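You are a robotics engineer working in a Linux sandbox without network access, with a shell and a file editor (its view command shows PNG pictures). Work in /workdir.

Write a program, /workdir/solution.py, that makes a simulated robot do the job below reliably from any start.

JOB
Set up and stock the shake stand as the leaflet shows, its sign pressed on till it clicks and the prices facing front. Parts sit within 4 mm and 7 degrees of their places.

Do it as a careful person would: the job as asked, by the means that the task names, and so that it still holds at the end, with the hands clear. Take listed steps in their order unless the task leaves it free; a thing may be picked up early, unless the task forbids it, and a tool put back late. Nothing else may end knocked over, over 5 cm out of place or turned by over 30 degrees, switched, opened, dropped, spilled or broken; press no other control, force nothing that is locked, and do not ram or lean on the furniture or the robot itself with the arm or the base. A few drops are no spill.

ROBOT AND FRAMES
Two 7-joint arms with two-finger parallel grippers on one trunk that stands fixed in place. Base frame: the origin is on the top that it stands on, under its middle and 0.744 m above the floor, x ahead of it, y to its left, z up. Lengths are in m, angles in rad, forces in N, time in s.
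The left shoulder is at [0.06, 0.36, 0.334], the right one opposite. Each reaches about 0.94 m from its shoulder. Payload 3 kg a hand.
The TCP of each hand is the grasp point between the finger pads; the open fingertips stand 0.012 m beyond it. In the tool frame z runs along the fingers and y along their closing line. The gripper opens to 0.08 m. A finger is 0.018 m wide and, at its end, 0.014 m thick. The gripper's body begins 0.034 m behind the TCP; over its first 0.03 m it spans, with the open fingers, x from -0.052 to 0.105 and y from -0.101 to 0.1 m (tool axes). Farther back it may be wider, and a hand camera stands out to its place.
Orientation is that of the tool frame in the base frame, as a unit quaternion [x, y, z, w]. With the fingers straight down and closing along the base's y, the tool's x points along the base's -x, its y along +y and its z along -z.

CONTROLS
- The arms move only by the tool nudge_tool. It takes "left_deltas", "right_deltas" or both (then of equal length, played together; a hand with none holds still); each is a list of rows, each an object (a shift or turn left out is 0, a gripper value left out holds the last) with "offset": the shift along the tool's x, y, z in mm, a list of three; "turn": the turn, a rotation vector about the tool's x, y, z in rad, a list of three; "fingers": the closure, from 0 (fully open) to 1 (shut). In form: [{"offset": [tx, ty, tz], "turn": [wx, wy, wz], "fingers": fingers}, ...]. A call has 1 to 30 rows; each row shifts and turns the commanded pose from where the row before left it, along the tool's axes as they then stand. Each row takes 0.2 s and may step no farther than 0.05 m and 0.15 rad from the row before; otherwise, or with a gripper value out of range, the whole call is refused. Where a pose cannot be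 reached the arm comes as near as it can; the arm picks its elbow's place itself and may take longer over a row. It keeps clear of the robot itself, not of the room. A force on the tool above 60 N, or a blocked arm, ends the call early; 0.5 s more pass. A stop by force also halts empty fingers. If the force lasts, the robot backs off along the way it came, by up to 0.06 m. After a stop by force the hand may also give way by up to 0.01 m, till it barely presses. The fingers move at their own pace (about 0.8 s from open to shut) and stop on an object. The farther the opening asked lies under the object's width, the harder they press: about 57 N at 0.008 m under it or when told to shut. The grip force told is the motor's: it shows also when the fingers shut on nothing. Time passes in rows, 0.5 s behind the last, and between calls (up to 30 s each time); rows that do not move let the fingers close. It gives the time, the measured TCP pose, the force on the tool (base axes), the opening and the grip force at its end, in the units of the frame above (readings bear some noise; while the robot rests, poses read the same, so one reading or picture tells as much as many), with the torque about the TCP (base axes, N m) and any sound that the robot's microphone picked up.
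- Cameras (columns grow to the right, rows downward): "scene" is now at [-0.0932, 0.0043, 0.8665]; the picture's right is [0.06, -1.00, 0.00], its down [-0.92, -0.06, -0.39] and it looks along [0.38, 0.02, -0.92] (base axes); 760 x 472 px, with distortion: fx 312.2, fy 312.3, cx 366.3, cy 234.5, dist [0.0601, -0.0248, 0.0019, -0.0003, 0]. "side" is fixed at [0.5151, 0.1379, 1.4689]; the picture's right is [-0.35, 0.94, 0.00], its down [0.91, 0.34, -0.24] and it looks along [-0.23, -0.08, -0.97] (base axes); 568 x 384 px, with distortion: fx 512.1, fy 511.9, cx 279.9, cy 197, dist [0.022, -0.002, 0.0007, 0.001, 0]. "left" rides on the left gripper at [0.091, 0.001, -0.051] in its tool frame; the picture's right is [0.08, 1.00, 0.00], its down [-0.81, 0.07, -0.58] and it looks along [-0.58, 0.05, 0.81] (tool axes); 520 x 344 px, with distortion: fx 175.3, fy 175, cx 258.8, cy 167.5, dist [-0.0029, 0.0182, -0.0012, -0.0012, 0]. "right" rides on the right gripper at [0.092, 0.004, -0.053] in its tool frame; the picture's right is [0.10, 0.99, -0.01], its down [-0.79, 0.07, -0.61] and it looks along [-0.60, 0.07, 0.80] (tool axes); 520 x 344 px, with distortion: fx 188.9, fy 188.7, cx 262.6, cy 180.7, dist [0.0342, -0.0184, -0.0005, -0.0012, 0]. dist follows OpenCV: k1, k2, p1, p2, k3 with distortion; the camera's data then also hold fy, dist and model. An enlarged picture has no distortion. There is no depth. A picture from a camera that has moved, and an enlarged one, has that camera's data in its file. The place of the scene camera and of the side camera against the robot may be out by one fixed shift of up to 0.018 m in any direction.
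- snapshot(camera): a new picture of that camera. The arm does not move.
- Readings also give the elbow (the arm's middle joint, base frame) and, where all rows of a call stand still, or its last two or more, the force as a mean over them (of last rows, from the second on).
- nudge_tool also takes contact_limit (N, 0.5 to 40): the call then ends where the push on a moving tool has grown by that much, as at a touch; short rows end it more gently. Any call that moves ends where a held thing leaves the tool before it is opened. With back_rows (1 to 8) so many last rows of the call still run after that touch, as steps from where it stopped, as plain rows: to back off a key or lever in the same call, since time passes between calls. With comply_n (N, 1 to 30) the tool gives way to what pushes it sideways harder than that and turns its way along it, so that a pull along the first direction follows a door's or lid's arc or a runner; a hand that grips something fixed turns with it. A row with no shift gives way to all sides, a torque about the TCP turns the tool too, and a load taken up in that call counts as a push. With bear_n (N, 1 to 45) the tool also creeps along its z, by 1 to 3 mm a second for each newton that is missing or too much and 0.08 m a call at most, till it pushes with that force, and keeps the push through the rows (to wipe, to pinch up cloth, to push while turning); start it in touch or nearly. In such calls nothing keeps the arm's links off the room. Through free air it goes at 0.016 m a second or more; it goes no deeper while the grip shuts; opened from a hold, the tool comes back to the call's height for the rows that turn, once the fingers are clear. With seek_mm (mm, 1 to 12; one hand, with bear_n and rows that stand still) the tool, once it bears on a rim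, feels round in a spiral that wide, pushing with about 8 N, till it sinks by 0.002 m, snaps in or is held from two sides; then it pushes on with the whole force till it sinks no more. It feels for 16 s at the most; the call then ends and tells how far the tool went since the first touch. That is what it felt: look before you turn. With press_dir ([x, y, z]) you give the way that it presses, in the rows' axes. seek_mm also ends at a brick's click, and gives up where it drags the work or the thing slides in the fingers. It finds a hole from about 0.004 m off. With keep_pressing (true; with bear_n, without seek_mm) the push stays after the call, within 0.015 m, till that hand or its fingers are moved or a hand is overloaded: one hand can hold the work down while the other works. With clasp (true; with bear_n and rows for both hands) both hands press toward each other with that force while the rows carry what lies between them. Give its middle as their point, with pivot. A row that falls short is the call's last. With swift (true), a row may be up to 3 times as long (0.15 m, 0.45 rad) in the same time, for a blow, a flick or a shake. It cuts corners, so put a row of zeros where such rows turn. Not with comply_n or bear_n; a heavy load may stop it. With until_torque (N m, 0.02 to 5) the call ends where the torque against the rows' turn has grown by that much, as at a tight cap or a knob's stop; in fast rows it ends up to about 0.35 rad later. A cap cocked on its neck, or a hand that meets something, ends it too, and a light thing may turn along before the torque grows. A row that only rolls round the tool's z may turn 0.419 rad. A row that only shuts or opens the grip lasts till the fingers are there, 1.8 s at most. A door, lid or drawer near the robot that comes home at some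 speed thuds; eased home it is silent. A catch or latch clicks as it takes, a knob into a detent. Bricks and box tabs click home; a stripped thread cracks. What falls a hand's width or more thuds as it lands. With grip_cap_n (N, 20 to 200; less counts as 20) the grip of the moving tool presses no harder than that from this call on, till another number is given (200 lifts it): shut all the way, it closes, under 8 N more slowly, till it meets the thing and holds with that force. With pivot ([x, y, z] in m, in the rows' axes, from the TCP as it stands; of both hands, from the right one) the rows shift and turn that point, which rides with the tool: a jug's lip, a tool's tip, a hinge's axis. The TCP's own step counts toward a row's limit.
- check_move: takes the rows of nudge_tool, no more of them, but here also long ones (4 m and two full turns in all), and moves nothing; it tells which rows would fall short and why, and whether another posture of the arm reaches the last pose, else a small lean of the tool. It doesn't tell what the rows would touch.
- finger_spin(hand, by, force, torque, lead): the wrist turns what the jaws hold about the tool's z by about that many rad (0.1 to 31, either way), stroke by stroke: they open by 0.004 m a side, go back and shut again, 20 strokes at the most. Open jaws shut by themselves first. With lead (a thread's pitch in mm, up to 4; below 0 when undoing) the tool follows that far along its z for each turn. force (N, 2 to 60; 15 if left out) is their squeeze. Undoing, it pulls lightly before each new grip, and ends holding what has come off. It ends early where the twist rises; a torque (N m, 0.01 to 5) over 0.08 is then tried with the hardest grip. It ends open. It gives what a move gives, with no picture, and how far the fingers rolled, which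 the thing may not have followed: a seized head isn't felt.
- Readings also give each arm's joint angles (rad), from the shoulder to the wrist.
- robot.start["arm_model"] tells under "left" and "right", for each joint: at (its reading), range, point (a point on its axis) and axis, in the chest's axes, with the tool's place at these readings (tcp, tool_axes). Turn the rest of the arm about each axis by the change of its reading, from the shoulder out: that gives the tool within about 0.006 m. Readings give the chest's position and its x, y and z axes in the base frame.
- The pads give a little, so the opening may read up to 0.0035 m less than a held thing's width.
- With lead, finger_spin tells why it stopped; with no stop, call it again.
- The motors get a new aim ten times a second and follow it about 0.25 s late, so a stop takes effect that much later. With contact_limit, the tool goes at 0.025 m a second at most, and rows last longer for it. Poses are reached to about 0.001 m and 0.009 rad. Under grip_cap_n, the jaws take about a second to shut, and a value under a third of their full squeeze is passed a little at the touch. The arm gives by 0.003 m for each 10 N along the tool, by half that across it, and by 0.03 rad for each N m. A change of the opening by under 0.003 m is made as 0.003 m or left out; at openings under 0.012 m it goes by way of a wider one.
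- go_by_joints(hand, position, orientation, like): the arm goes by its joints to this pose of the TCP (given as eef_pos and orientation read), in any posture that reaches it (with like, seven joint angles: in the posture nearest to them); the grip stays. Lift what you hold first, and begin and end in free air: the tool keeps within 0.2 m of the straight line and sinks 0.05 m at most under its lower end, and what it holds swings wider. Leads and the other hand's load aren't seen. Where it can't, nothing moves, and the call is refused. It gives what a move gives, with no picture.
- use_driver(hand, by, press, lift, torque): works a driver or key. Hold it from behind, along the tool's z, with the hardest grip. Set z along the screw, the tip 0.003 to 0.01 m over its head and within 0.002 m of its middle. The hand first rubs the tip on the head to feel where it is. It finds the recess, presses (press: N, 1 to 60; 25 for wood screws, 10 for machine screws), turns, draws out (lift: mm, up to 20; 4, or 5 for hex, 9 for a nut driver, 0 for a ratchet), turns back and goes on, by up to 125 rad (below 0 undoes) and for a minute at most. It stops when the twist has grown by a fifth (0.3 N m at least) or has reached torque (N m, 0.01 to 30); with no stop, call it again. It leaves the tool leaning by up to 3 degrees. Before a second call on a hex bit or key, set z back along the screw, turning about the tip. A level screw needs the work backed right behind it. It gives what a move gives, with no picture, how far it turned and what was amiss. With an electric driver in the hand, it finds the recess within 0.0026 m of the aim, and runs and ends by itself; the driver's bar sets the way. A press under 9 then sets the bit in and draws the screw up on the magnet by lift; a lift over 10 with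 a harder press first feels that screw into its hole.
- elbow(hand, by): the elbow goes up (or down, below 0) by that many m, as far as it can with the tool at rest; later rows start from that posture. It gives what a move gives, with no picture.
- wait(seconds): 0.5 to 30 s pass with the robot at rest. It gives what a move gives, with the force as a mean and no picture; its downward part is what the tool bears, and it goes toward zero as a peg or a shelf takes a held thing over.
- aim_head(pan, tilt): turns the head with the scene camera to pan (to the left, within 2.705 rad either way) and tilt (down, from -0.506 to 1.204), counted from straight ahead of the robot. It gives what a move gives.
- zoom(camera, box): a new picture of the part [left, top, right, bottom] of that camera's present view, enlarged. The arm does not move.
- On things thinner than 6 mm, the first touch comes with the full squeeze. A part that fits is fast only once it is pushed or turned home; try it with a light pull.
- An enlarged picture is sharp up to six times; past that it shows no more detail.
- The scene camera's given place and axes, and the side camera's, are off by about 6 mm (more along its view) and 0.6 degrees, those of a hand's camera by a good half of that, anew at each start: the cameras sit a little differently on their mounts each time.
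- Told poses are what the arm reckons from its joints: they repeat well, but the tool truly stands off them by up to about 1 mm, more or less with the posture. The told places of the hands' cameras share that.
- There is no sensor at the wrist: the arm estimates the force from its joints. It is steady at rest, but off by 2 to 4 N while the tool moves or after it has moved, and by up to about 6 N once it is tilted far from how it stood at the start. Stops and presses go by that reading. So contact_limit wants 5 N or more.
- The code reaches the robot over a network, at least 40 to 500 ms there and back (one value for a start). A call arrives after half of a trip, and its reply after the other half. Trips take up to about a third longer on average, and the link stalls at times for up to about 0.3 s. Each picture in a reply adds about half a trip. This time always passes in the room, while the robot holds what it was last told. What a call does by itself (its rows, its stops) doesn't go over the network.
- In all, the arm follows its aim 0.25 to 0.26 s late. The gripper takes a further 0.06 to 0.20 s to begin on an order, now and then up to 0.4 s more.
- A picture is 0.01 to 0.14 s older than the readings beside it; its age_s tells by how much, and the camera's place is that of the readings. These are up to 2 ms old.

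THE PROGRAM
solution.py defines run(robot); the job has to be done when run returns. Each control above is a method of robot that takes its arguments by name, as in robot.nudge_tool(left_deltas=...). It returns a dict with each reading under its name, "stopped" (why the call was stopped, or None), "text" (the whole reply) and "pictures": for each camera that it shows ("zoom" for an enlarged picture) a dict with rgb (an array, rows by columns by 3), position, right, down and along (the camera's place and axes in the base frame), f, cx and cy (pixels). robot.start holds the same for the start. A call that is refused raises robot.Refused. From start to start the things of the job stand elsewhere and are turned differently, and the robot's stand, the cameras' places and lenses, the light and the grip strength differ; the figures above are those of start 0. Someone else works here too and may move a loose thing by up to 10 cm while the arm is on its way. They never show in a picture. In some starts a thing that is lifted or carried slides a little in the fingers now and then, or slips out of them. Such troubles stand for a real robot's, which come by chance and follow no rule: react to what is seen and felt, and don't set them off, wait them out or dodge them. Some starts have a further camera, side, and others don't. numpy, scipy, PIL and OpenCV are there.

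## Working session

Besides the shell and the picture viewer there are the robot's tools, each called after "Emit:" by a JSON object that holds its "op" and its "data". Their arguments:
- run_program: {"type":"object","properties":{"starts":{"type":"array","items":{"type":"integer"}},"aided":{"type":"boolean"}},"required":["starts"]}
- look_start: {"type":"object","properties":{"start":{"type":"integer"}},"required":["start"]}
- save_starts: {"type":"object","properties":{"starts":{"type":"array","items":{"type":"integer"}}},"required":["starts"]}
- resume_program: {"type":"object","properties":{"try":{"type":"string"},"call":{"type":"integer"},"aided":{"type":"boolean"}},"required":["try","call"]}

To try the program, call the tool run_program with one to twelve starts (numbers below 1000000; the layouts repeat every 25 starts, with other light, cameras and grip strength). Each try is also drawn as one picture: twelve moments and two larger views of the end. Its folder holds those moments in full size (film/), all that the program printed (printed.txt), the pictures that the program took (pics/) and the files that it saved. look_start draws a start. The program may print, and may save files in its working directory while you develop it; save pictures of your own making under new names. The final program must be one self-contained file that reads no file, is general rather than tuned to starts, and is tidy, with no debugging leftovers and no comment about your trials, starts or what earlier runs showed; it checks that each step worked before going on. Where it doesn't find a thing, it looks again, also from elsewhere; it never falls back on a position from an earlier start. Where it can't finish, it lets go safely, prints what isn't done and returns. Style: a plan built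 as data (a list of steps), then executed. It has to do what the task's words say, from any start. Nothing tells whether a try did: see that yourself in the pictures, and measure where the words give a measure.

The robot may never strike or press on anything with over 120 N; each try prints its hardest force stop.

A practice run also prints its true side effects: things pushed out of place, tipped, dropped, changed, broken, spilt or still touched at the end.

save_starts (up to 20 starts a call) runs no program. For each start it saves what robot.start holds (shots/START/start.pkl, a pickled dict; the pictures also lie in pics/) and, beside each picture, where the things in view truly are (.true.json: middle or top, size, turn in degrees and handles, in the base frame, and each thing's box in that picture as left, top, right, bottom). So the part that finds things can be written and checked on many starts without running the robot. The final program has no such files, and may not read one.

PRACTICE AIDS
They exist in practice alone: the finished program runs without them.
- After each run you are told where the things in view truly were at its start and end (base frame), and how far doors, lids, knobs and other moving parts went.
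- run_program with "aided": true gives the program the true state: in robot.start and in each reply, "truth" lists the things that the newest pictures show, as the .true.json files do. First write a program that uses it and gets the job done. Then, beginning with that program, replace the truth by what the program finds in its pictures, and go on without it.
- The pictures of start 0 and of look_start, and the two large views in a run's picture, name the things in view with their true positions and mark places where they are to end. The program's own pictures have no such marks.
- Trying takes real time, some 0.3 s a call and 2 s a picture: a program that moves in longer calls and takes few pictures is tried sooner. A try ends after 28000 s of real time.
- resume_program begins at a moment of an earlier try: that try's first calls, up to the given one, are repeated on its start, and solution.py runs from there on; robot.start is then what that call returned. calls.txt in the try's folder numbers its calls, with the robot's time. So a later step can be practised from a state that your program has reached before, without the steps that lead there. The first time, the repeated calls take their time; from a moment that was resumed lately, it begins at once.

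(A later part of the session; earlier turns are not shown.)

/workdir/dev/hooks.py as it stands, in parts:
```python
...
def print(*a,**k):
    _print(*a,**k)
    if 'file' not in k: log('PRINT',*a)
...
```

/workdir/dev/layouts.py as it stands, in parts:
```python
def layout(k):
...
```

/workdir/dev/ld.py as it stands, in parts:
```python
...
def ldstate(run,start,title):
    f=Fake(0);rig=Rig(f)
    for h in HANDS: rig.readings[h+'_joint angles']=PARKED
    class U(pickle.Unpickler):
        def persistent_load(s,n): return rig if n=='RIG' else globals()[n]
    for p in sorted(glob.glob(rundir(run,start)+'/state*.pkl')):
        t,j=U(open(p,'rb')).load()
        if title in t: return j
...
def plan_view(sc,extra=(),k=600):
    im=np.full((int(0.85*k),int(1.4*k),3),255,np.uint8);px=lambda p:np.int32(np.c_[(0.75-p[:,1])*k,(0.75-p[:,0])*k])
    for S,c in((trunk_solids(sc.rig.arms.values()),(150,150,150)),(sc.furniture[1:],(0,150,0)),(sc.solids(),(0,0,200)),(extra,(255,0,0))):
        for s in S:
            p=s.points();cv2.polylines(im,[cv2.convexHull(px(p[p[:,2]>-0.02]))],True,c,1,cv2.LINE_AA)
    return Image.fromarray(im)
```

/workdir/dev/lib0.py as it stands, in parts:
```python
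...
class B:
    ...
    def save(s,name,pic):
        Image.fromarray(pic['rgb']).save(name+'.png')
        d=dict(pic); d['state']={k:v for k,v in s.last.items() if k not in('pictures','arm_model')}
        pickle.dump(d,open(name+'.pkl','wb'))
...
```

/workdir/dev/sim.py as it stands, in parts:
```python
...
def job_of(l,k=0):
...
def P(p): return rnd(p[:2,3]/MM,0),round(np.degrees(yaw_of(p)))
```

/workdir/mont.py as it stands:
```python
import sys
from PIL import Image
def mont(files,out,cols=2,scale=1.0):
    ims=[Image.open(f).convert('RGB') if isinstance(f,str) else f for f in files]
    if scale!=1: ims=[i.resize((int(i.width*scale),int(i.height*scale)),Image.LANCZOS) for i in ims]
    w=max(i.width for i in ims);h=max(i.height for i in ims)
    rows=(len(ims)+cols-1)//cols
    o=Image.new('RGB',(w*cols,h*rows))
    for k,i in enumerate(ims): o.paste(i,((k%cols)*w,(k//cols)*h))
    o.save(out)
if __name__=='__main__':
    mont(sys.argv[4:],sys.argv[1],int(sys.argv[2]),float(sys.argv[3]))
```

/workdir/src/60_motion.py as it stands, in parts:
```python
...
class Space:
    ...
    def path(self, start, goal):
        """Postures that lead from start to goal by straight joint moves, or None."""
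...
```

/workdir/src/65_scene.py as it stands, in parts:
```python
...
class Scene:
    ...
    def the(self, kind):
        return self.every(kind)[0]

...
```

```bash
cd /workdir && ls runs | tail -20; ls dev; cat dev/t23.py dev/t30.py; cat > dev/t32.py <<'E'
exec(open('/workdir/dev/sim.py').read())
ims=[]
for k in (12,13,14,15,16,17):
    j=ldstate(30,k,'see that the hands');sc=j.scene
    print(k,P(sc.the('base').pose),P(sc.the('rack').pose),sc.scale)
    ims.append(plan_view(sc,k=450))
mont(ims,2).save('/tmp/pv.png')
E
OMP_NUM_THREADS=1 python dev/t32.py; cat dev/mont.py
```

```text
026_start4
026_start7
026_start8
026_start9
027_start0
028_start102
028_start110
028_start111
028_start127
028_start152
028_start177
028_start52
028_start77
029_start111
030_start12
030_start13
030_start14
030_start15
030_start16
030_start17
a1.py
a2.py
col1.py
e1.py
e10.py
e11.py
e12.py
e2.py
e3.py
e4.py
e5.py
e6.py
e7.py
e8.py
e9.py
ed.py
ev.py
fitbase.py
gaps.py
hooks.py
layouts.py
ld.py
lib0.py
lib1.py
odd.sh
off.py
sim.py
study.py
t1.py
t10.py
t11.py
t12.py
t13.py
t14.py
t15.py
t16.py
t17.py
t18.py
t19.py
t2.py
t20.py
t21.py
t22.py
t23.py
t24.py
t25.py
t26.py
t27.py
t28.py
t29.py
t3.py
t30.py
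t31.py
t4.py
t5.py
t6.py
t7.py
t8.py
t9.py
tools.py
exec(open('/workdir/dev/sim.py').read())
for k in map(int,sys.argv[1:]):
    l=layout(k);t=time.time();job=job_of(l,k);m=better_place(job.scene,stand_seats())
    print(k,P(l['base']),'->',m and (P(m.spot.pose),m.hand,round(m.cost,1)) or 'stay','%.0fs'%(time.time()-t),flush=True)
    if 1:
        job.scene.the("base").pose=m.spot.pose if m else l["base"];print('   ',*dry(job),flush=True)
exec(open('/workdir/dev/sim.py').read())
job=job_of(layout(1),1);sc=job.scene;sc.scale=1.03;sc.furniture=[];seats=stand_seats()
def ease(pose):
    s=sc.imagined();s.the('base').pose=pose
    for seat in seats: seat.settle(s,seat.parts(s)[0])
    s.things.remove(s.the('rack'));worst=(0,'')
    for seat in reversed(seats):
        (part,)=seat.parts(s);best=5
        if 'middle' not in seat.name and 'front' not in seat.name:
            for g,h in itertools.product(grips_of(part.kind,s.scale),HANDS):
                if g.cost+.2>best or best<worst[0]: break
                best=min(best,g.cost+best_approach(working_space(s,h,part,g),seat.spot(s),part.shape.symmetries(),g,g.release).cost)
            worst=max(worst,(best,seat.kind[0]))
            if best>=5: break
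        s.things.remove(part)
    return '%.1f%s'%worst
y=float(sys.argv[1])
for x in(0.18,0.24,0.30,0.36):
    print(y,x,*[ease(shift(x,y,-0.005)@turn(z=np.radians(a))) for a in range(-180,180,30)],flush=True)Traceback (most recent call last):
  File "/workdir/dev/t32.py", line 4, in <module>
    j=ldstate(30,k,'see that the hands');sc=j.scene
                                            ^^^^^^^
AttributeError: 'NoneType' object has no attribute 'scene'
cat: dev/mont.py: No such file or directory
```

```bash
cd /workdir && cat dev/off.py | head -40; ls runs/030_start12 | grep -v '^p[0-9]' ; grep ===== runs/030_start12/log.txt | head -12;  grep ===== runs/030_start14/log.txt | head -12
```

```text
import sys,glob,pickle,time; sys.path[:0]=['/workdir/dev','/workdir']
exec(''.join(open(f).read() for f in sorted(glob.glob('/workdir/src/*.py'))))
from tools import truth
class Fake:
    Refused=Exception
    def __init__(s,k): s.start=pickle.load(open(f'/workdir/shots/{k}/start.pkl','rb'))
calls.txt
film
film.png
log.txt
pics
printed.txt
solution.py
state0002.pkl
state0004.pkl
state0020.pkl
state0072.pkl
state0075.pkl
state0079.pkl
state0086.pkl
state0127.pkl
state0158.pkl
state0179.pkl
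state0207.pkl
swings.txt
truth.txt
[2|0|1] carry_out ===== draw the hands in
[4|4|3] carry_out ===== find the leaflet
[20|28|43] carry_out ===== find the base
[72|144|147] carry_out ===== read the leaflet
[75|150|153] carry_out ===== find the parts and the bottles
[79|162|179] carry_out ===== read the price tickets
[86|174|189] carry_out ===== see that the hands can get at the base
[86|174|498] carry_out ===== stand the back panel in the base
[127|269|603] carry_out ===== press the sign on till it clicks
[158|317|661] carry_out ===== put in the left divider
[179|388|793] carry_out ===== put in the right divider
[207|443|861] carry_out ===== put in the back left bottle
[2|0|1] carry_out ===== draw the hands in
[4|4|4] carry_out ===== find the leaflet
[21|32|45] carry_out ===== find the base
[63|128|123] carry_out ===== read the leaflet
[66|134|127] carry_out ===== find the parts and the bottles
[70|144|155] carry_out ===== read the price tickets
[76|153|164] carry_out ===== see that the hands can get at the base
[76|153|469] carry_out ===== stand the back panel in the base
[107|238|600] carry_out ===== press the sign on till it clicks
[186|405|804] carry_out ===== put in the left divider
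[293|635|1073] carry_out ===== put in the right divider
[317|688|1136] carry_out ===== put in the back left bottle
```

```bash
cd /workdir && cat >> dev/sim.py <<'E'
def job_at(k):
    if k<12: return job_of(layout(k),k)
    run=max(int(os.path.basename(d)[:3]) for d in glob.glob('/workdir/runs/*_start%d'%k) if k>17 or '030_' in d)
    return ldstate(run,k,'see that the hands') or ldstate(run,k,'stand the back')
import os
E
cat > dev/t32.py <<'E'
exec(open('/workdir/dev/sim.py').read())
ims=[]
for k in (12,13,14,15,16,17):
    j=job_at(k);sc=j.scene
    print(k,P(sc.the('base').pose),P(sc.the('rack').pose),sc.scale)
    ims.append(plan_view(sc,k=450))
W,H=ims[0].size;M=Image.new('RGB',(2*W,3*H))
for i,im in enumerate(ims): M.paste(im,((i%2)*W,(i//2)*H))
M.save('/tmp/pv.png')
for k in range(12):
    sc=job_at(k).scene;print(k,P(sc.the('base').pose),P(sc.the('rack').pose),round(sc.scale,2))
E
OMP_NUM_THREADS=1 python dev/t32.py
```

```text
12 ([160.0, 120.0], -95) ([393.0, 283.0], -93) 1.0604994045016929
13 ([246.0, 145.0], -61) ([322.0, 478.0], -95) 1.0654891595302545
14 ([222.0, -1.0], 34) ([224.0, 334.0], -89) 1.0196313858319377
15 ([298.0, 63.0], 121) ([423.0, 408.0], -91) 0.9539766346477333
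16 ([213.0, 109.0], -127) ([381.0, 431.0], -81) 1.017720371419524
17 ([424.0, 79.0], 88) ([351.0, 405.0], -119) 1.0698019439184736
0 ([211.0, 8.0], 61) ([276.0, 396.0], -85) 0.94
1 ([378.0, 145.0], -81) ([285.0, 445.0], -103) 1.0
2 ([374.0, 146.0], -8) ([424.0, 448.0], -55) 0.99
3 ([400.0, 125.0], 0) ([325.0, 402.0], -87) 0.99
4 ([184.0, 41.0], -91) ([260.0, 367.0], -106) 1.01
5 ([392.0, -178.0], 106) ([459.0, 128.0], -70) 0.92
6 ([385.0, 128.0], 139) ([398.0, 453.0], -120) 1.02
7 ([289.0, 181.0], -88) ([241.0, 519.0], -82) 1.06
8 ([372.0, 88.0], 111) ([273.0, 371.0], -89) 0.96
9 ([281.0, 98.0], -125) ([307.0, 389.0], -89) 0.97
10 ([321.0, 131.0], 97) ([286.0, 418.0], -95) 1.02
11 ([321.0, 10.0], -76) ([239.0, 336.0], -98) 1.04
```

View /tmp/pv.png

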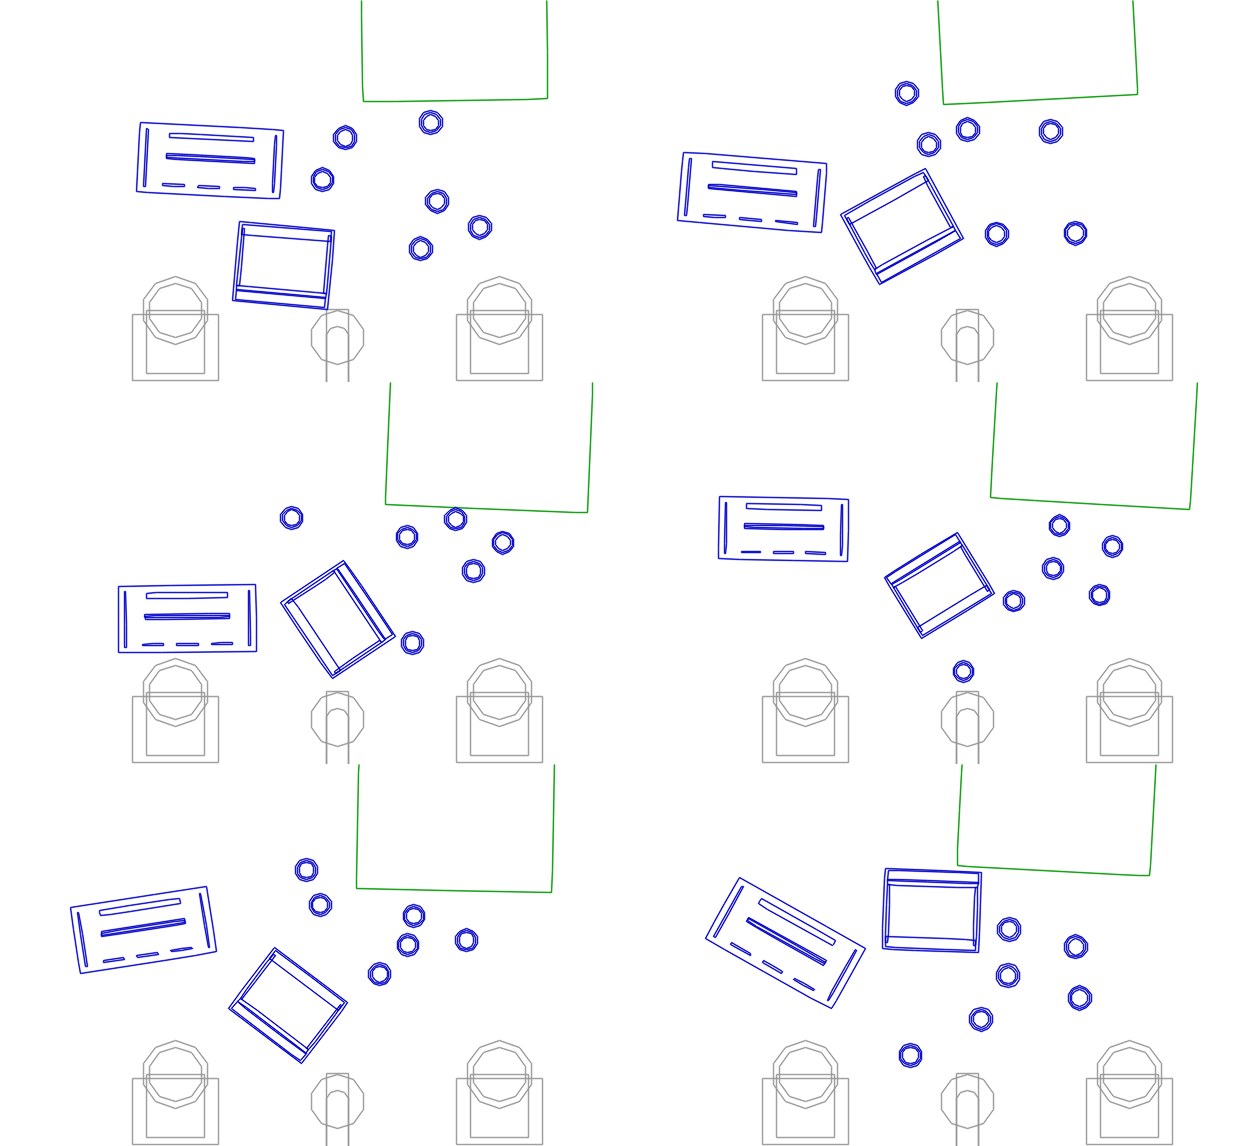

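```bash
cd /workdir && grep -n "middle ticket" runs/030_start14/log.txt | head -2; awk '/middle ticket/{f=1} f' runs/030_start14/log.txt | cut -c1-330 | head -40; cat dev/ed.py; cat dev/odd.sh
```

```text
229:[453|957|1411] carry_out ===== put in the middle ticket
[453|957|1411] carry_out ===== put in the middle ticket
[453|957|1411] sits -> False -
[453|957|1415] next_move -> right ticket 1 cost 2.50 grip 1.23 direct
[461|980|1430]   measure rack [108] True 0.83/0.78 moved [-0.7, -0.1, 0.0] [0.0, 0.0, -0.0] 
[462|980|1430]   measure ticket [109] True 1.00/1.00 moved [-0.3, -0.6, -0.1] [-0.0, 0.0, 0.5] 
[465|988|1435] grasp -> 0.046 0.0469 66.7
[471|999|1447]   measure ticket [110] True 1.00/1.00 moved [0.1, 1.0, -0.3] [-0.3, 0.0, -0.0] 
[472|999|1448]   measure base [111] True 0.92/0.92 moved [-0.4, 0.7, 0.0] [0.0, 0.0, 0.0] 
[474|1005|1454] sink -> True left [-0.0, 0.1, -0.2] open 0.046 F [-1.7, -0.4, 0.6]
[477|1009|1458]   measure ticket [112] True 1.00/1.00 moved [0.7, -0.2, -0.1] [0.0, 0.0, 0.3] 
[477|1009|1458] sits -> True [0.7, 0.3]
[477|1009|1458] carry_out ===== put in the left ticket
[477|1009|1458] sits -> False -
[477|1009|1463] next_move -> left ticket 0 cost 5.57 grip 2.48 direct
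[486|1028|1474]   measure rack [113] True 0.98/0.96 moved [0.4, -0.7, 0.0] [0.0, 0.0, -0.1] 
[487|1028|1474]   measure ticket [114] True 1.00/1.00 moved [0.1, -0.6, -0.1] [0.1, -0.0, 0.4] 
[489|1033|1477]    ? ["left hand out of reach, approached as far as the arm can: row 4 (row 4: the arm would meet the robot's body; short by 0.007 m and 0.0 rad)"]
[491|1036|1478] PRINT put in the left ticket: the fingers did not get the ticket
[510|1064|1496] hunt -> base [('0.47', 224.0, 3.0), ('0.29', 57.0, 41.0)]
[513|1069|1500] fit_support -> 119 0.83 ([222.0, -1.0, -6.0], 34) 1.020
[513|1069|1501] fit_support -> 119 0.45 ([218.0, 4.0, -6.0], -146) 1.023
[513|1069|1501]   measure panel [119] True 0.77/0.75 moved [0.1, -0.2, 0.0] [-0.1, 0.0, 0.0] 
[513|1069|1502] hunt -> rack [('0.64', 226.0, 338.0), ('0.43', 225.0, 306.0)]
[516|1075|1507] fit_support -> 120 0.97 ([224.0, 336.0, -6.0], -90) 1.020
[516|1075|1507] fit_support -> 120 0.78 ([224.0, 336.0, -6.0], 90) 1.021
[516|1075|1508] hunt -> bottle [('0.25', 368.0, -777.0), ('0.19', 366.0, -659.0), ('0.13', 391.0, 792.0), ('0.13', 214.0, -819.0), ('0.13', 244.0, 714.0), ('0.12', 282.0, -816.0)]
[516|1075|1508] sits -> False -
[516|1075|1514] next_move -> right ticket 0 cost 6.88 grip 2.48 direct
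[521|1094|1523]    REFUSED go_by_joints was refused: it found no way there; nothing moved right [0.559, 1.002, 0.522, 1.004, 0.368, 1.295, 0.871] [0.846, 1.195, 0.576, 1.088, 0.419, 1.411, 1.029]
[523|1095|1524]    REFUSED go_by_joints was refused: it found no way there; nothing moved right [0.7, 1.1, 0.555, 1.049, 0.386, 1.351, 0.951] [0.846, 1.195, 0.576, 1.088, 0.419, 1.411, 1.029]
[525|1097|1525]    REFUSED go_by_joints was refused: it found no way there; nothing moved right [0.77, 1.15, 0.572, 1.068, 0.396, 1.381, 0.988] [0.846, 1.195, 0.576, 1.088, 0.419, 1.411, 1.029]
[527|1098|1525]    REFUSED go_by_joints was refused: it found no way there; nothing moved right [0.803, 1.173, 0.581, 1.08, 0.403, 1.393, 1.011] [0.846, 1.195, 0.576, 1.088, 0.419, 1.411, 1.029]
[530|1101|1527]   measure rack [121] True 0.94/0.92 moved [0.9, -0.7, 0.0] [0.0, 0.0, -0.0] 
[531|1101|1528]   measure ticket [122] True 1.00/1.00 moved [0.0, 0.1, -0.1] [0.1, 0.0, -0.2] 
[534|1110|1533] grasp -> 0.0459 0.0469 66.8
[535|1112|1533]    ? ["right hand out of reach, approached as far as the arm can: row 2 (row 2: the arm would meet the robot's body; short by 0.005 m and 0.0 rad)"]
[537|1115|1539]    ODD POSTURE right [-0.08, 0.36, 0.805, 2.002, 0.747, 0.806, 0.557] [-0.562, -0.006, 1.069, 2.928, 1.389, 1.079, 0.194] [-0.435, -0.009, 0.941, 2.93, 1.395, 1.08, 0.187]
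[539|1119|1541]   measure ticket [123] True 1.00/1.00 moved [-0.0, 0.3, 0.2] [-0.6, 0.0, -0.0] 
[540|1119|1541]   measure base [124] True 0.89/0.88 moved [-0.5, 0.9, 0.0] [0.0, 0.0, -0.1] 
[542|1124|1546]    ! nudge_tool stopped in row 3 (right hand): touch None
def edit(p,*pairs):
    p=p if '/' in p else '/workdir/src/'+p;s=open(p).read()
    for a,b in pairs:
        assert s.count(a)==1,(p,a,s.count(a))
        s=s.replace(a,b)
    open(p,'w').write(s)
#!/bin/sh
# unusual log lines
for r in "$@"; do echo "## $r"; grep -v "sits -> False -\|measure panel \[\]\|measure sign \[\]" $r/log.txt | grep "False\|PRINT\|HOLD\|SHOVE\|REFUSED\| ! \| ? \|VIA\|CRASH\|shift_to" | grep -v "snap$" | cut -c1-${W:-170}; done
```

```bash
cd /workdir && cat src/10_geometry.py src/48_find.py src/47_fit.py
```

```text
import itertools
from contextlib import suppress
from copy import copy, deepcopy
from dataclasses import dataclass, field, replace
from functools import cached_property

import cv2
import numpy as np
from scipy import ndimage
from scipy.optimize import linear_sum_assignment
from scipy.spatial.transform import Rotation

MM = 0.001
UP = np.array([0.0, 0.0, 1.0])
HANDS = ("left", "right")


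class Trouble(Exception):
    """A step did not work out; the message says why."""


class Missing(Trouble):
    """A thing is not where it was last seen."""


class NoWay(Trouble):
    """An arm cannot get to where it is wanted."""


# ---------------------------------------------------------------------------
# Poses (4 x 4 matrices)
# ---------------------------------------------------------------------------

def shift(x=0.0, y=0.0, z=0.0):
    pose = np.eye(4)
    pose[:3, 3] = x, y, z
    return pose


def turn(x=0.0, y=0.0, z=0.0):
    pose = np.eye(4)
    pose[:3, :3] = cv2.Rodrigues(np.array([x, y, z], float))[0]
    return pose


def inverse(pose):
    out = np.eye(4)
    out[:3, :3] = pose[:3, :3].T
    out[:3, 3] = -pose[:3, :3].T @ pose[:3, 3]
    return out


def apply(pose, points):
    return np.asarray(points, float) @ pose[:3, :3].T + pose[:3, 3]


def carried_points(poses, points):
    """The points as each of many poses carries them."""
    return points @ np.swapaxes(poses[:, :3, :3], 1, 2) + poses[:, None, :3, 3]


def rotation_vector(pose):
    return Rotation.from_matrix(pose[:3, :3]).as_rotvec()


def small_motion(values):
    """The pose of a shift (first three values) and a rotation vector."""
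    return shift(*values[:3]) @ turn(*values[3:6])


def yaw_of(pose):
    return float(np.arctan2(pose[1, 0], pose[0, 0]))


def gap_between(a, b):
    """Distance and angle from pose a to pose b."""
    step = inverse(a) @ b
    return np.linalg.norm(step[:3, 3]), np.linalg.norm(rotation_vector(step))


def blend(a, b, share):
    pose = a @ turn(*(rotation_vector(inverse(a) @ b) * share))
    pose[:3, 3] = a[:3, 3] + (b[:3, 3] - a[:3, 3]) * share
    return pose


def unit(vector):
    vector = np.asarray(vector, float)
    return vector / np.maximum(np.linalg.norm(vector, axis=-1, keepdims=True), 1e-12)


FINGERS_DOWN = turn(y=np.pi)


# ---------------------------------------------------------------------------
# Finding things anywhere on the table by their tones
# ---------------------------------------------------------------------------

TONES = ("dark", "pale", "warm", "green")
WORK_AREA = np.array([(0.0, 0.72), (-0.85, 0.8)])


def grid(xs, ys, zs):
    return np.stack(np.meshgrid(xs, ys, zs, indexing="ij"), axis=-1).reshape(-1, 3)


def log_colour(view, points, solids=()):
    """The logarithm of the middle colour of those points that the view shows, or None."""
    points = points[view.shows(points, solids, 1.5 * MM)]
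    return np.log(np.median(view.colours(points[:, None])[:, 0], axis=0) + 8) if len(points) else None


def bare_table(view):
    return log_colour(view, grid(np.linspace(0.1, 0.5, 21), np.linspace(-0.45, 0.45, 45), [0.0]))


def tones(view, solids=()):
    """How dark, pale, warm and green each pixel is against the table; zero where the solids or the robot show."""
    red, green, blue = np.moveaxis(np.log(cv2.GaussianBlur(view.image, (0, 0), 0.8) + 8) - bare_table(view), 2, 0)
    layers = np.dstack([np.clip(-(red + green + blue) / 2.1, 0, 1), np.clip(blue / 0.25, -1, 1),
                        np.clip((red - np.minimum(green, blue)) / 0.35, -0.2, 1),
                        np.clip((green - np.maximum(red, blue)) / 0.15, 0, 1)])
    columns, rows = view.size // 4
    rays = view.rays(grid(np.arange(rows), np.arange(columns), [0])[:, 1::-1] * 4 + 1.5)
    rays /= np.maximum(-rays[:, 2:], 0.05)
    hidden = (Obstacles(view.covers).hide(view.eye, view.eye + rays * (view.eye[2] - 0.12))
              | Obstacles(solids).hide(view.eye, view.eye + rays * view.eye[2]))
    return np.float32(layers * cv2.resize(np.float32(~hidden).reshape(rows, columns), view.size.tolist())[..., None])


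def marks(*groups):
    """Points and their weights for each tone, from groups of (tone, weight in all, pieces of outline)."""
    return np.array([(*piece.mean(axis=0), *(weight / len(pieces) * (tone == name) for name in TONES))
                     for tone, weight, pieces in groups for piece in pieces])


def frame(x, y, z, piece=35):
    return rectangle((-x, x), (-y, y), z, piece)


MARKS = {
    "base": marks(("dark", 0.8, frame(90, 75, 28)), ("dark", 0.2, frame(45, 35, 20)),
                  ("dark", -1, frame(122, 108, 20))),
    "rack": marks(("warm", 0.8, frame(138, 62, 14)), ("warm", -0.8, frame(166, 90, 10)),
                  ("green", 0.3, frame(80, 2, 45))),
    "bottle": marks(("warm", 0.7, ring(9, 120)[::4]), ("warm", 0.3, outline((0, 0, 20), (0, 0, 55))),
                    ("warm", -0.7, ring(28, 124)[::2]), ("warm", -0.3, ring(45, 35)[::3])),
    "leaflet": marks(("pale", 0.4, apply(SHEET, rectangle((-198, 198), (8, 262), 0, 55))),
                     ("dark", -0.6, apply(SHEET, rectangle((-198, 198), (8, 262), 0, 55))),
                     ("pale", -0.3, apply(SHEET, rectangle((-225, 225), (-15, 312), 0, 55))),
                     ("dark", 0.4, apply(SHEET, rectangle((70, 132), (20, 70), 0, 25))),
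                     ("dark", 0.1, apply(SHEET, rectangle((-120, -90), (25, 55), 0, 30))),
                     ("dark", 0.2, apply(SHEET, rectangle((-180, -130), (200, 225), 0, 25)))),
}


def placings(values, height):
    """Matrices that stand a shape on the table, from rows of x, y, yaw and size."""
    x, y, yaw, size = values.T
    matrices = np.tile(np.eye(4), (len(values), 1, 1))
    matrices[:, :3, :3] = Rotation.from_rotvec(np.outer(yaw, UP)).as_matrix() * size[:, None, None]
    matrices[:, 0, 3], matrices[:, 1, 3], matrices[:, 2, 3] = x, y, height
    return matrices


def hunt(views, kind, height, scale, solids=(), count=1, area=WORK_AREA):
    """The likeliest places of upright things of a kind, clear of the solids: (likeness, pose, size), best first."""
    points, weights = MARKS[kind][:, :3], MARKS[kind][:, 3:]
    layers = [np.pad(tones(view, solids)[1:-1, 1:-1], ((1, 1), (1, 1), (0, 0))) for view in views]

    def likeness(values):
        placed = placings(values, height)
        return sum((view.sample(view.pixels(carried_points(inverse(view.pose) @ placed, points)), layer)
                    * weights).sum(axis=(1, 2)) for view, layer in zip(views, layers)) / len(views)

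    reach = np.abs(points[:, :2]).max(axis=0).min()
    step, turning = reach / 5, SHAPES[kind].turns <= 2
    values = grid(*(np.arange(*span, step) for span in area), np.arange(0, 2 * np.pi, 0.3) if turning else [0])
    values = np.c_[values, np.full(len(values), scale)]
    scores = np.concatenate([likeness(part) for part in np.array_split(values, len(values) // 2000 + 1)])
    chance, found = np.random.default_rng(0), []
    for _ in range(count):
        best = values[np.argsort(-scores)[:40]]
        for share in np.geomspace(1, 0.1, 5):
            tries = np.repeat(best, 20, axis=0)
            tries += chance.normal(size=tries.shape) * share * [step, step, 0.2 * turning, 0.03]
            tries[:, 3] = np.clip(tries[:, 3], 0.91 * scale, 1.09 * scale)
            best = tries[np.argsort(-likeness(tries))[:40]]
        x, y, yaw, size = best[0]
        found.append((likeness(best[:1])[0], shift(x, y, height) @ turn(z=yaw), size))
        scores[np.hypot(values[:, 0] - x, values[:, 1] - y) < 1.1 * reach] = -np.inf
    return sorted(found, key=lambda place: -place[0])


# ---------------------------------------------------------------------------
# Fitting shapes to the edges in pictures
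# ---------------------------------------------------------------------------

def spread(x=0.0, y=0.0, z=0.0, lean=0.0, roll=0.0, yaw=0.0, size=0.0):
    """How unsure a thing's pose is along its own axes (mm, degrees), and its size (a share)."""
    return np.array([x * MM, y * MM, z * MM, *np.radians([lean, roll, yaw]), size])


def moved(pose, scale, change):
    """The matrix that takes a shape's points into the room after a change of its pose and size."""
    return pose @ small_motion(change) @ np.diag([scale * (1 + change[6])] * 3 + [1])


class Match:
    """The pieces of a shape's edges that a view shows, paired with edges in the picture."""

    def __init__(self, view, shape, placing, solids, reach):
        self.view = view
        scale = np.linalg.norm(placing[:3, 0])
        pieces = shape.edges_seen_from(apply(np.linalg.inv(placing), view.eye))
        own = [solid.placed(placing @ np.diag([1 / scale] * 3 + [1]), scale) for solid in shape.solids]
        ends = apply(placing, pieces)
        lengths = np.linalg.norm(np.diff(view.project(ends), axis=1)[:, 0], axis=1)
        shown = view.shows(ends.mean(axis=1), own + list(solids), 0.0003) & (lengths > 0.6)
        self.points = pieces[shown].mean(axis=1)
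        self.scan = EdgeScan(view, ends[shown], reach) if shown.sum() >= 6 else None
        self.found = self.weights = None

    def offsets(self, placing, camera=None):
        """How far the pieces lie across their scanned places, in steps, for another placing."""
        camera = self.view.pose if camera is None else camera
        pixels = self.view.pixels(apply(inverse(camera) @ placing, self.points))
        return ((pixels - self.scan.middles) * self.scan.normals).sum(axis=1)

    def slopes(self, pose, scale, spreads, change):
        """By how many steps each piece moves when the pose changes by each of its spreads."""
        now = self.offsets(moved(pose, scale, change))
        return np.array([self.offsets(moved(pose, scale, change + 0.1 * step)) - now for step in np.diag(spreads)]) / 0.1

    def pair(self, placing, width):
        self.found, self.weights = self.scan.nearest(self.offsets(placing), width)

    def misses(self, placing, camera=None):
        """The weighted distances of the pieces from their paired edges."""
        blur = np.maximum(0.3 * MM / self.scan.step, 0.5)
        return (self.offsets(placing, camera) - self.found) * self.weights / blur


def solve(misses, spreads, start=None):
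    """The values, each within about its spread of zero, that make the misses least; outliers count little."""
    free = np.flatnonzero(spreads)
    values = np.zeros(len(spreads)) if start is None else start.copy()
    for _ in range(3):
        now = misses(values)
        slopes = np.array([(misses(values + step) - now) / 1e-3 for step in 1e-3 * np.diag(spreads)[free]]).T
        step = np.zeros(len(free))
        for softness in (9.0, 3.0, 1.0, 1.0):
            weighted = slopes.T / (1 + (now + slopes @ step) ** 2 / softness)
            step = -np.linalg.solve(weighted @ slopes + np.eye(len(free)),
                                    weighted @ now + values[free] / spreads[free])
        values[free] += step * spreads[free]
    return values


def search(matches, pose, scale, spreads):
    """The change of pose, within about three spreads, that lays most of the shape on edges."""
    slopes = [match.slopes(pose, scale, spreads, np.zeros(7)) for match in matches]
    travel = np.concatenate([s * match.scan.step for match, s in zip(matches, slopes)], axis=1)
    sways, ways = np.linalg.eigh(travel @ travel.T / travel.shape[1])
    sways = np.sqrt(np.maximum(sways, 1e-14))
    chance = np.random.default_rng(0)
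    tries = np.zeros((1, 7))
    for sway in np.geomspace(1.4 * sways.max(), min(0.15 * MM, sways.max()), 7):
        kept, tries = tries, np.repeat(tries, 2400 // len(tries), axis=0)
        widths = np.minimum(sway / sways, 1.4) * chance.choice([0.3, 1.0], size=(len(tries), 7))
        tries = np.concatenate([kept, tries + (chance.normal(size=tries.shape) * widths) @ ways.T * (spreads > 0)])
        scores = sum(m.scan.score(tries @ s, max(0.3 * sway, 0.3 * MM)) for m, s in zip(matches, slopes))
        tries = tries[np.argsort(0.2 * (tries ** 2).sum(axis=1) - scores)[:30]]
    return tries[0] * spreads


@dataclass
class Fit:
    """A fitted pose and size, with the share of the shape's shown edges that the pictures bear out.

    Firmness is that share among the edges that tell the place along the least certain axis.
    """
    pose: np.ndarray
    scale: float
    share: float = 0.0
    firmness: float = 0.0
    matches: tuple = ()


def fit(views, shape, pose, scale, spreads, solids=()):
    """Fits a shape to the views, starting from a pose that is unsure by the spreads."""
    def matched(change, reach):
        matches = [Match(view, shape, moved(pose, scale, change), solids, reach) for view in views]
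        return [match for match in matches if match.scan]

    extent = np.abs(shape.edges).max()
    matches = matched(np.zeros(7), 0.002 + 3 * np.linalg.norm([*spreads[:3], *(0.7 * extent * spreads[3:])]))
    if not matches:
        return Fit(pose, scale)
    change = search(matches, pose, scale, spreads)
    matches = matched(change, 0.005)
    if not matches:
        return Fit(pose, scale)
    for width in (0.9 * MM, 0.5 * MM, 0.35 * MM):
        for match in matches:
            match.pair(moved(pose, scale, change), width)
        change = solve(lambda c: np.concatenate([m.misses(moved(pose, scale, c)) for m in matches]),
                       spreads, change)
    borne_out = np.concatenate([match.weights for match in matches]) > 0.3
    telling = np.abs(np.concatenate([match.slopes(pose, scale, spreads, change) for match in matches], axis=1))[:3]
    firmness = min(row @ borne_out / row.sum() for row in telling if row.any())
    return Fit(pose @ small_motion(change), scale * (1 + change[6]), borne_out.mean(), firmness, matches)


def calibrate(matches, pose, scale, mounts):
    """From matches of the base seen from many sides: its pose, its size and the cameras' mounts."""
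    cameras = sorted({match.view.camera for match in matches})

    def mount(values, camera):
        return mounts[camera] @ small_motion(values[7 + 6 * cameras.index(camera):])

    def misses(values):
        sags = values[7 + 6 * len(cameras):].reshape(-1, 3)
        return np.concatenate([m.misses(moved(pose, scale, values),
                                        shift(*sag) @ m.view.told @ mount(values, m.view.camera))
                               for m, sag in zip(matches, sags)])

    spreads = np.concatenate([spread(20, 20, 15, 0, 0, 5, 0.08), *[spread(3, 3, 3, 0.4, 0.4, 0.4)[:6]] * len(cameras),
                              [0.15 * MM] * 3 * len(matches)])
    values = solve(misses, spreads, solve(lambda v: misses(v) / 8, spreads))
    return (pose @ small_motion(values), scale * (1 + values[6]),
            {**mounts, **{camera: mount(values, camera) for camera in cameras}})
```

```bash
cd /workdir && tail -22 runs/030_start14/log.txt | cut -c1-300; cat src/40_views.py | sed -n 1,70p
```

```text
[598|1211|1614]    REFUSED go_by_joints was refused: it found no way there; nothing moved left [-0.11, -0.152, -0.082, 2.913, -0.168, 1.426, -0.058] [-0.107, -0.124, -0.085, 2.911, -0.168, 1.4, -0.056]
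[600|1213|1615]    REFUSED go_by_joints was refused: it found no way there; nothing moved left [-0.11, -0.152, -0.082, 2.913, -0.168, 1.426, -0.058] [-0.087, 0.073, -0.11, 2.894, -0.169, 1.218, -0.043]
[601|1213|1615]    REFUSED go_by_joints was refused: it found no way there; nothing moved left [-0.11, -0.152, -0.082, 2.913, -0.168, 1.426, -0.058] [-0.098, -0.039, -0.096, 2.904, -0.169, 1.322, -0.05]
[602|1213|1615]    REFUSED go_by_joints was refused: it found no way there; nothing moved left [-0.11, -0.152, -0.082, 2.913, -0.168, 1.426, -0.058] [-0.104, -0.096, -0.089, 2.908, -0.168, 1.374, -0.054]
[603|1213|1615]    REFUSED go_by_joints was refused: it found no way there; nothing moved left [-0.11, -0.152, -0.082, 2.913, -0.168, 1.426, -0.058] [-0.107, -0.124, -0.085, 2.911, -0.168, 1.4, -0.056]
[604|1216|1616] PRINT put in the right ticket: the left arm has no free way
[604|1216|1616] sits -> False -
[604|1216|1620] next_move -> left ticket 2 cost 6.94 grip 2.48 direct
[605|1216|1622]    REFUSED go_by_joints was refused: it found no way there; nothing moved left [-0.11, -0.152, -0.082, 2.913, -0.168, 1.426, -0.058] [-0.087, 0.073, -0.11, 2.894, -0.169, 1.218, -0.043]
[606|1216|1622]    REFUSED go_by_joints was refused: it found no way there; nothing moved left [-0.11, -0.152, -0.082, 2.913, -0.168, 1.426, -0.058] [-0.098, -0.039, -0.096, 2.904, -0.169, 1.322, -0.05]
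[607|1216|1622]    REFUSED go_by_joints was refused: it found no way there; nothing moved left [-0.11, -0.152, -0.082, 2.913, -0.168, 1.426, -0.058] [-0.104, -0.096, -0.089, 2.908, -0.168, 1.374, -0.054]
[608|1216|1623]    REFUSED go_by_joints was refused: it found no way there; nothing moved left [-0.11, -0.152, -0.082, 2.913, -0.168, 1.426, -0.058] [-0.107, -0.124, -0.085, 2.911, -0.168, 1.4, -0.056]
[610|1222|1624]    REFUSED go_by_joints was refused: it found no way there; nothing moved left [-0.11, -0.152, -0.082, 2.913, -0.168, 1.426, -0.058] [-0.087, 0.073, -0.11, 2.894, -0.169, 1.218, -0.043]
[611|1222|1624]    REFUSED go_by_joints was refused: it found no way there; nothing moved left [-0.11, -0.152, -0.082, 2.913, -0.168, 1.426, -0.058] [-0.098, -0.039, -0.096, 2.904, -0.169, 1.322, -0.05]
[612|1222|1624]    REFUSED go_by_joints was refused: it found no way there; nothing moved left [-0.11, -0.152, -0.082, 2.913, -0.168, 1.426, -0.058] [-0.104, -0.096, -0.089, 2.908, -0.168, 1.374, -0.054]
[613|1222|1624]    REFUSED go_by_joints was refused: it found no way there; nothing moved left [-0.11, -0.152, -0.082, 2.913, -0.168, 1.426, -0.058] [-0.107, -0.124, -0.085, 2.911, -0.168, 1.4, -0.056]
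[615|1224|1625]    REFUSED go_by_joints was refused: it found no way there; nothing moved left [-0.11, -0.152, -0.082, 2.913, -0.168, 1.426, -0.058] [-0.087, 0.073, -0.11, 2.894, -0.169, 1.218, -0.043]
[616|1224|1626]    REFUSED go_by_joints was refused: it found no way there; nothing moved left [-0.11, -0.152, -0.082, 2.913, -0.168, 1.426, -0.058] [-0.098, -0.039, -0.096, 2.904, -0.169, 1.322, -0.05]
[617|1224|1626]    REFUSED go_by_joints was refused: it found no way there; nothing moved left [-0.11, -0.152, -0.082, 2.913, -0.168, 1.426, -0.058] [-0.104, -0.096, -0.089, 2.908, -0.168, 1.374, -0.054]
[618|1224|1626]    REFUSED go_by_joints was refused: it found no way there; nothing moved left [-0.11, -0.152, -0.082, 2.913, -0.168, 1.426, -0.058] [-0.107, -0.124, -0.085, 2.911, -0.168, 1.4, -0.056]
[619|1226|1627] PRINT put in the right ticket: the left arm has no free way
[619|1226|1627] PRINT Stopped, because the left arm has no free way. Not done: put in the right ticket; check the stand; take the hands clear.


# ---------------------------------------------------------------------------
# Pictures, and edges in them
# ---------------------------------------------------------------------------

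class View:
    """A picture with its camera. The mount is the camera's true pose against the told one."""

    def __init__(self, camera, picture, mount, covers=()):
        self.camera, self.rgb, self.covers = camera, picture["rgb"], list(covers)
        self.told = shift(*picture["position"])
        axes = np.array([picture["right"], picture["down"], picture["along"]]).T
        self.told[:3, :3] = Rotation.from_matrix(axes).as_matrix()
        self.pose = self.told @ mount
        self.focal = np.array([picture["f"], picture.get("fy", picture["f"])])
        self.centre = np.array([picture["cx"], picture["cy"]])
        self.lens = np.array(picture.get("dist", np.zeros(5)), float)
        self.size = np.array(self.rgb.shape[1::-1])
        self.image = self.rgb.astype(np.float32)

    @cached_property
    def grain(self):
        """The contrast that the picture shows where there is no edge."""
        slopes = ndimage.gaussian_filter(self.image, (2.5, 0.8, 0), order=(0, 1, 0))
        return 0.1 + np.percentile(np.sqrt((slopes ** 2).mean(axis=2)), 40)

    @property
    def eye(self):
        return self.pose[:3, 3]

    def pixels(self, local):
        """Pixels of points given in the camera's frame."""
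        x, y = (local[..., k] / np.maximum(local[..., 2], 1e-3) for k in (0, 1))
        k1, k2, p1, p2, _ = self.lens
        square = np.minimum(x * x + y * y, ((self.size / 1.8 / self.focal) ** 2).sum())
        radial = 1 + k1 * square + k2 * square ** 2
        bent = (x * radial + 2 * p1 * x * y + p2 * (square + 2 * x * x),
                y * radial + 2 * p2 * x * y + p1 * (square + 2 * y * y))
        return np.stack(bent, axis=-1) * self.focal + self.centre

    def project(self, points):
        return self.pixels(apply(inverse(self.pose), points))

    def rays(self, pixels):
        matrix = np.array([[self.focal[0], 0, self.centre[0]], [0, self.focal[1], self.centre[1]], [0, 0, 1]])
        flat = cv2.undistortPoints(np.array(pixels, float).reshape(-1, 1, 2), matrix, self.lens)[:, 0]
        return np.c_[flat, np.ones(len(flat))] @ self.pose[:3, :3].T

    def frames(self, points, border=2):
        """Which points fall within the picture."""
        local = apply(inverse(self.pose), points)
        pixels = self.pixels(local)
        return (local[..., 2] > 0.01) & ((pixels >= border) & (pixels <= self.size - 1 - border)).all(axis=-1)

    def shows(self, points, solids=(), depth=0.0):
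        """Which points are within the picture and hidden neither by the robot nor by the solids."""
        return self.frames(points) & ~Obstacles([*self.covers, *solids]).hide(self.eye, points, depth)

    def sample(self, pixels, image=None):
        """Colours at an array of pixels with two or more axes before the last."""
        grid = pixels.reshape(len(pixels), -1, 2).astype(np.float32)
        colours = cv2.remap(self.image if image is None else image, grid, None, cv2.INTER_LINEAR,
                            borderMode=cv2.BORDER_REPLICATE)
        return colours.reshape(pixels.shape[:-1] + colours.shape[2:])

    def colours(self, points):
        return self.sample(self.project(points))
```

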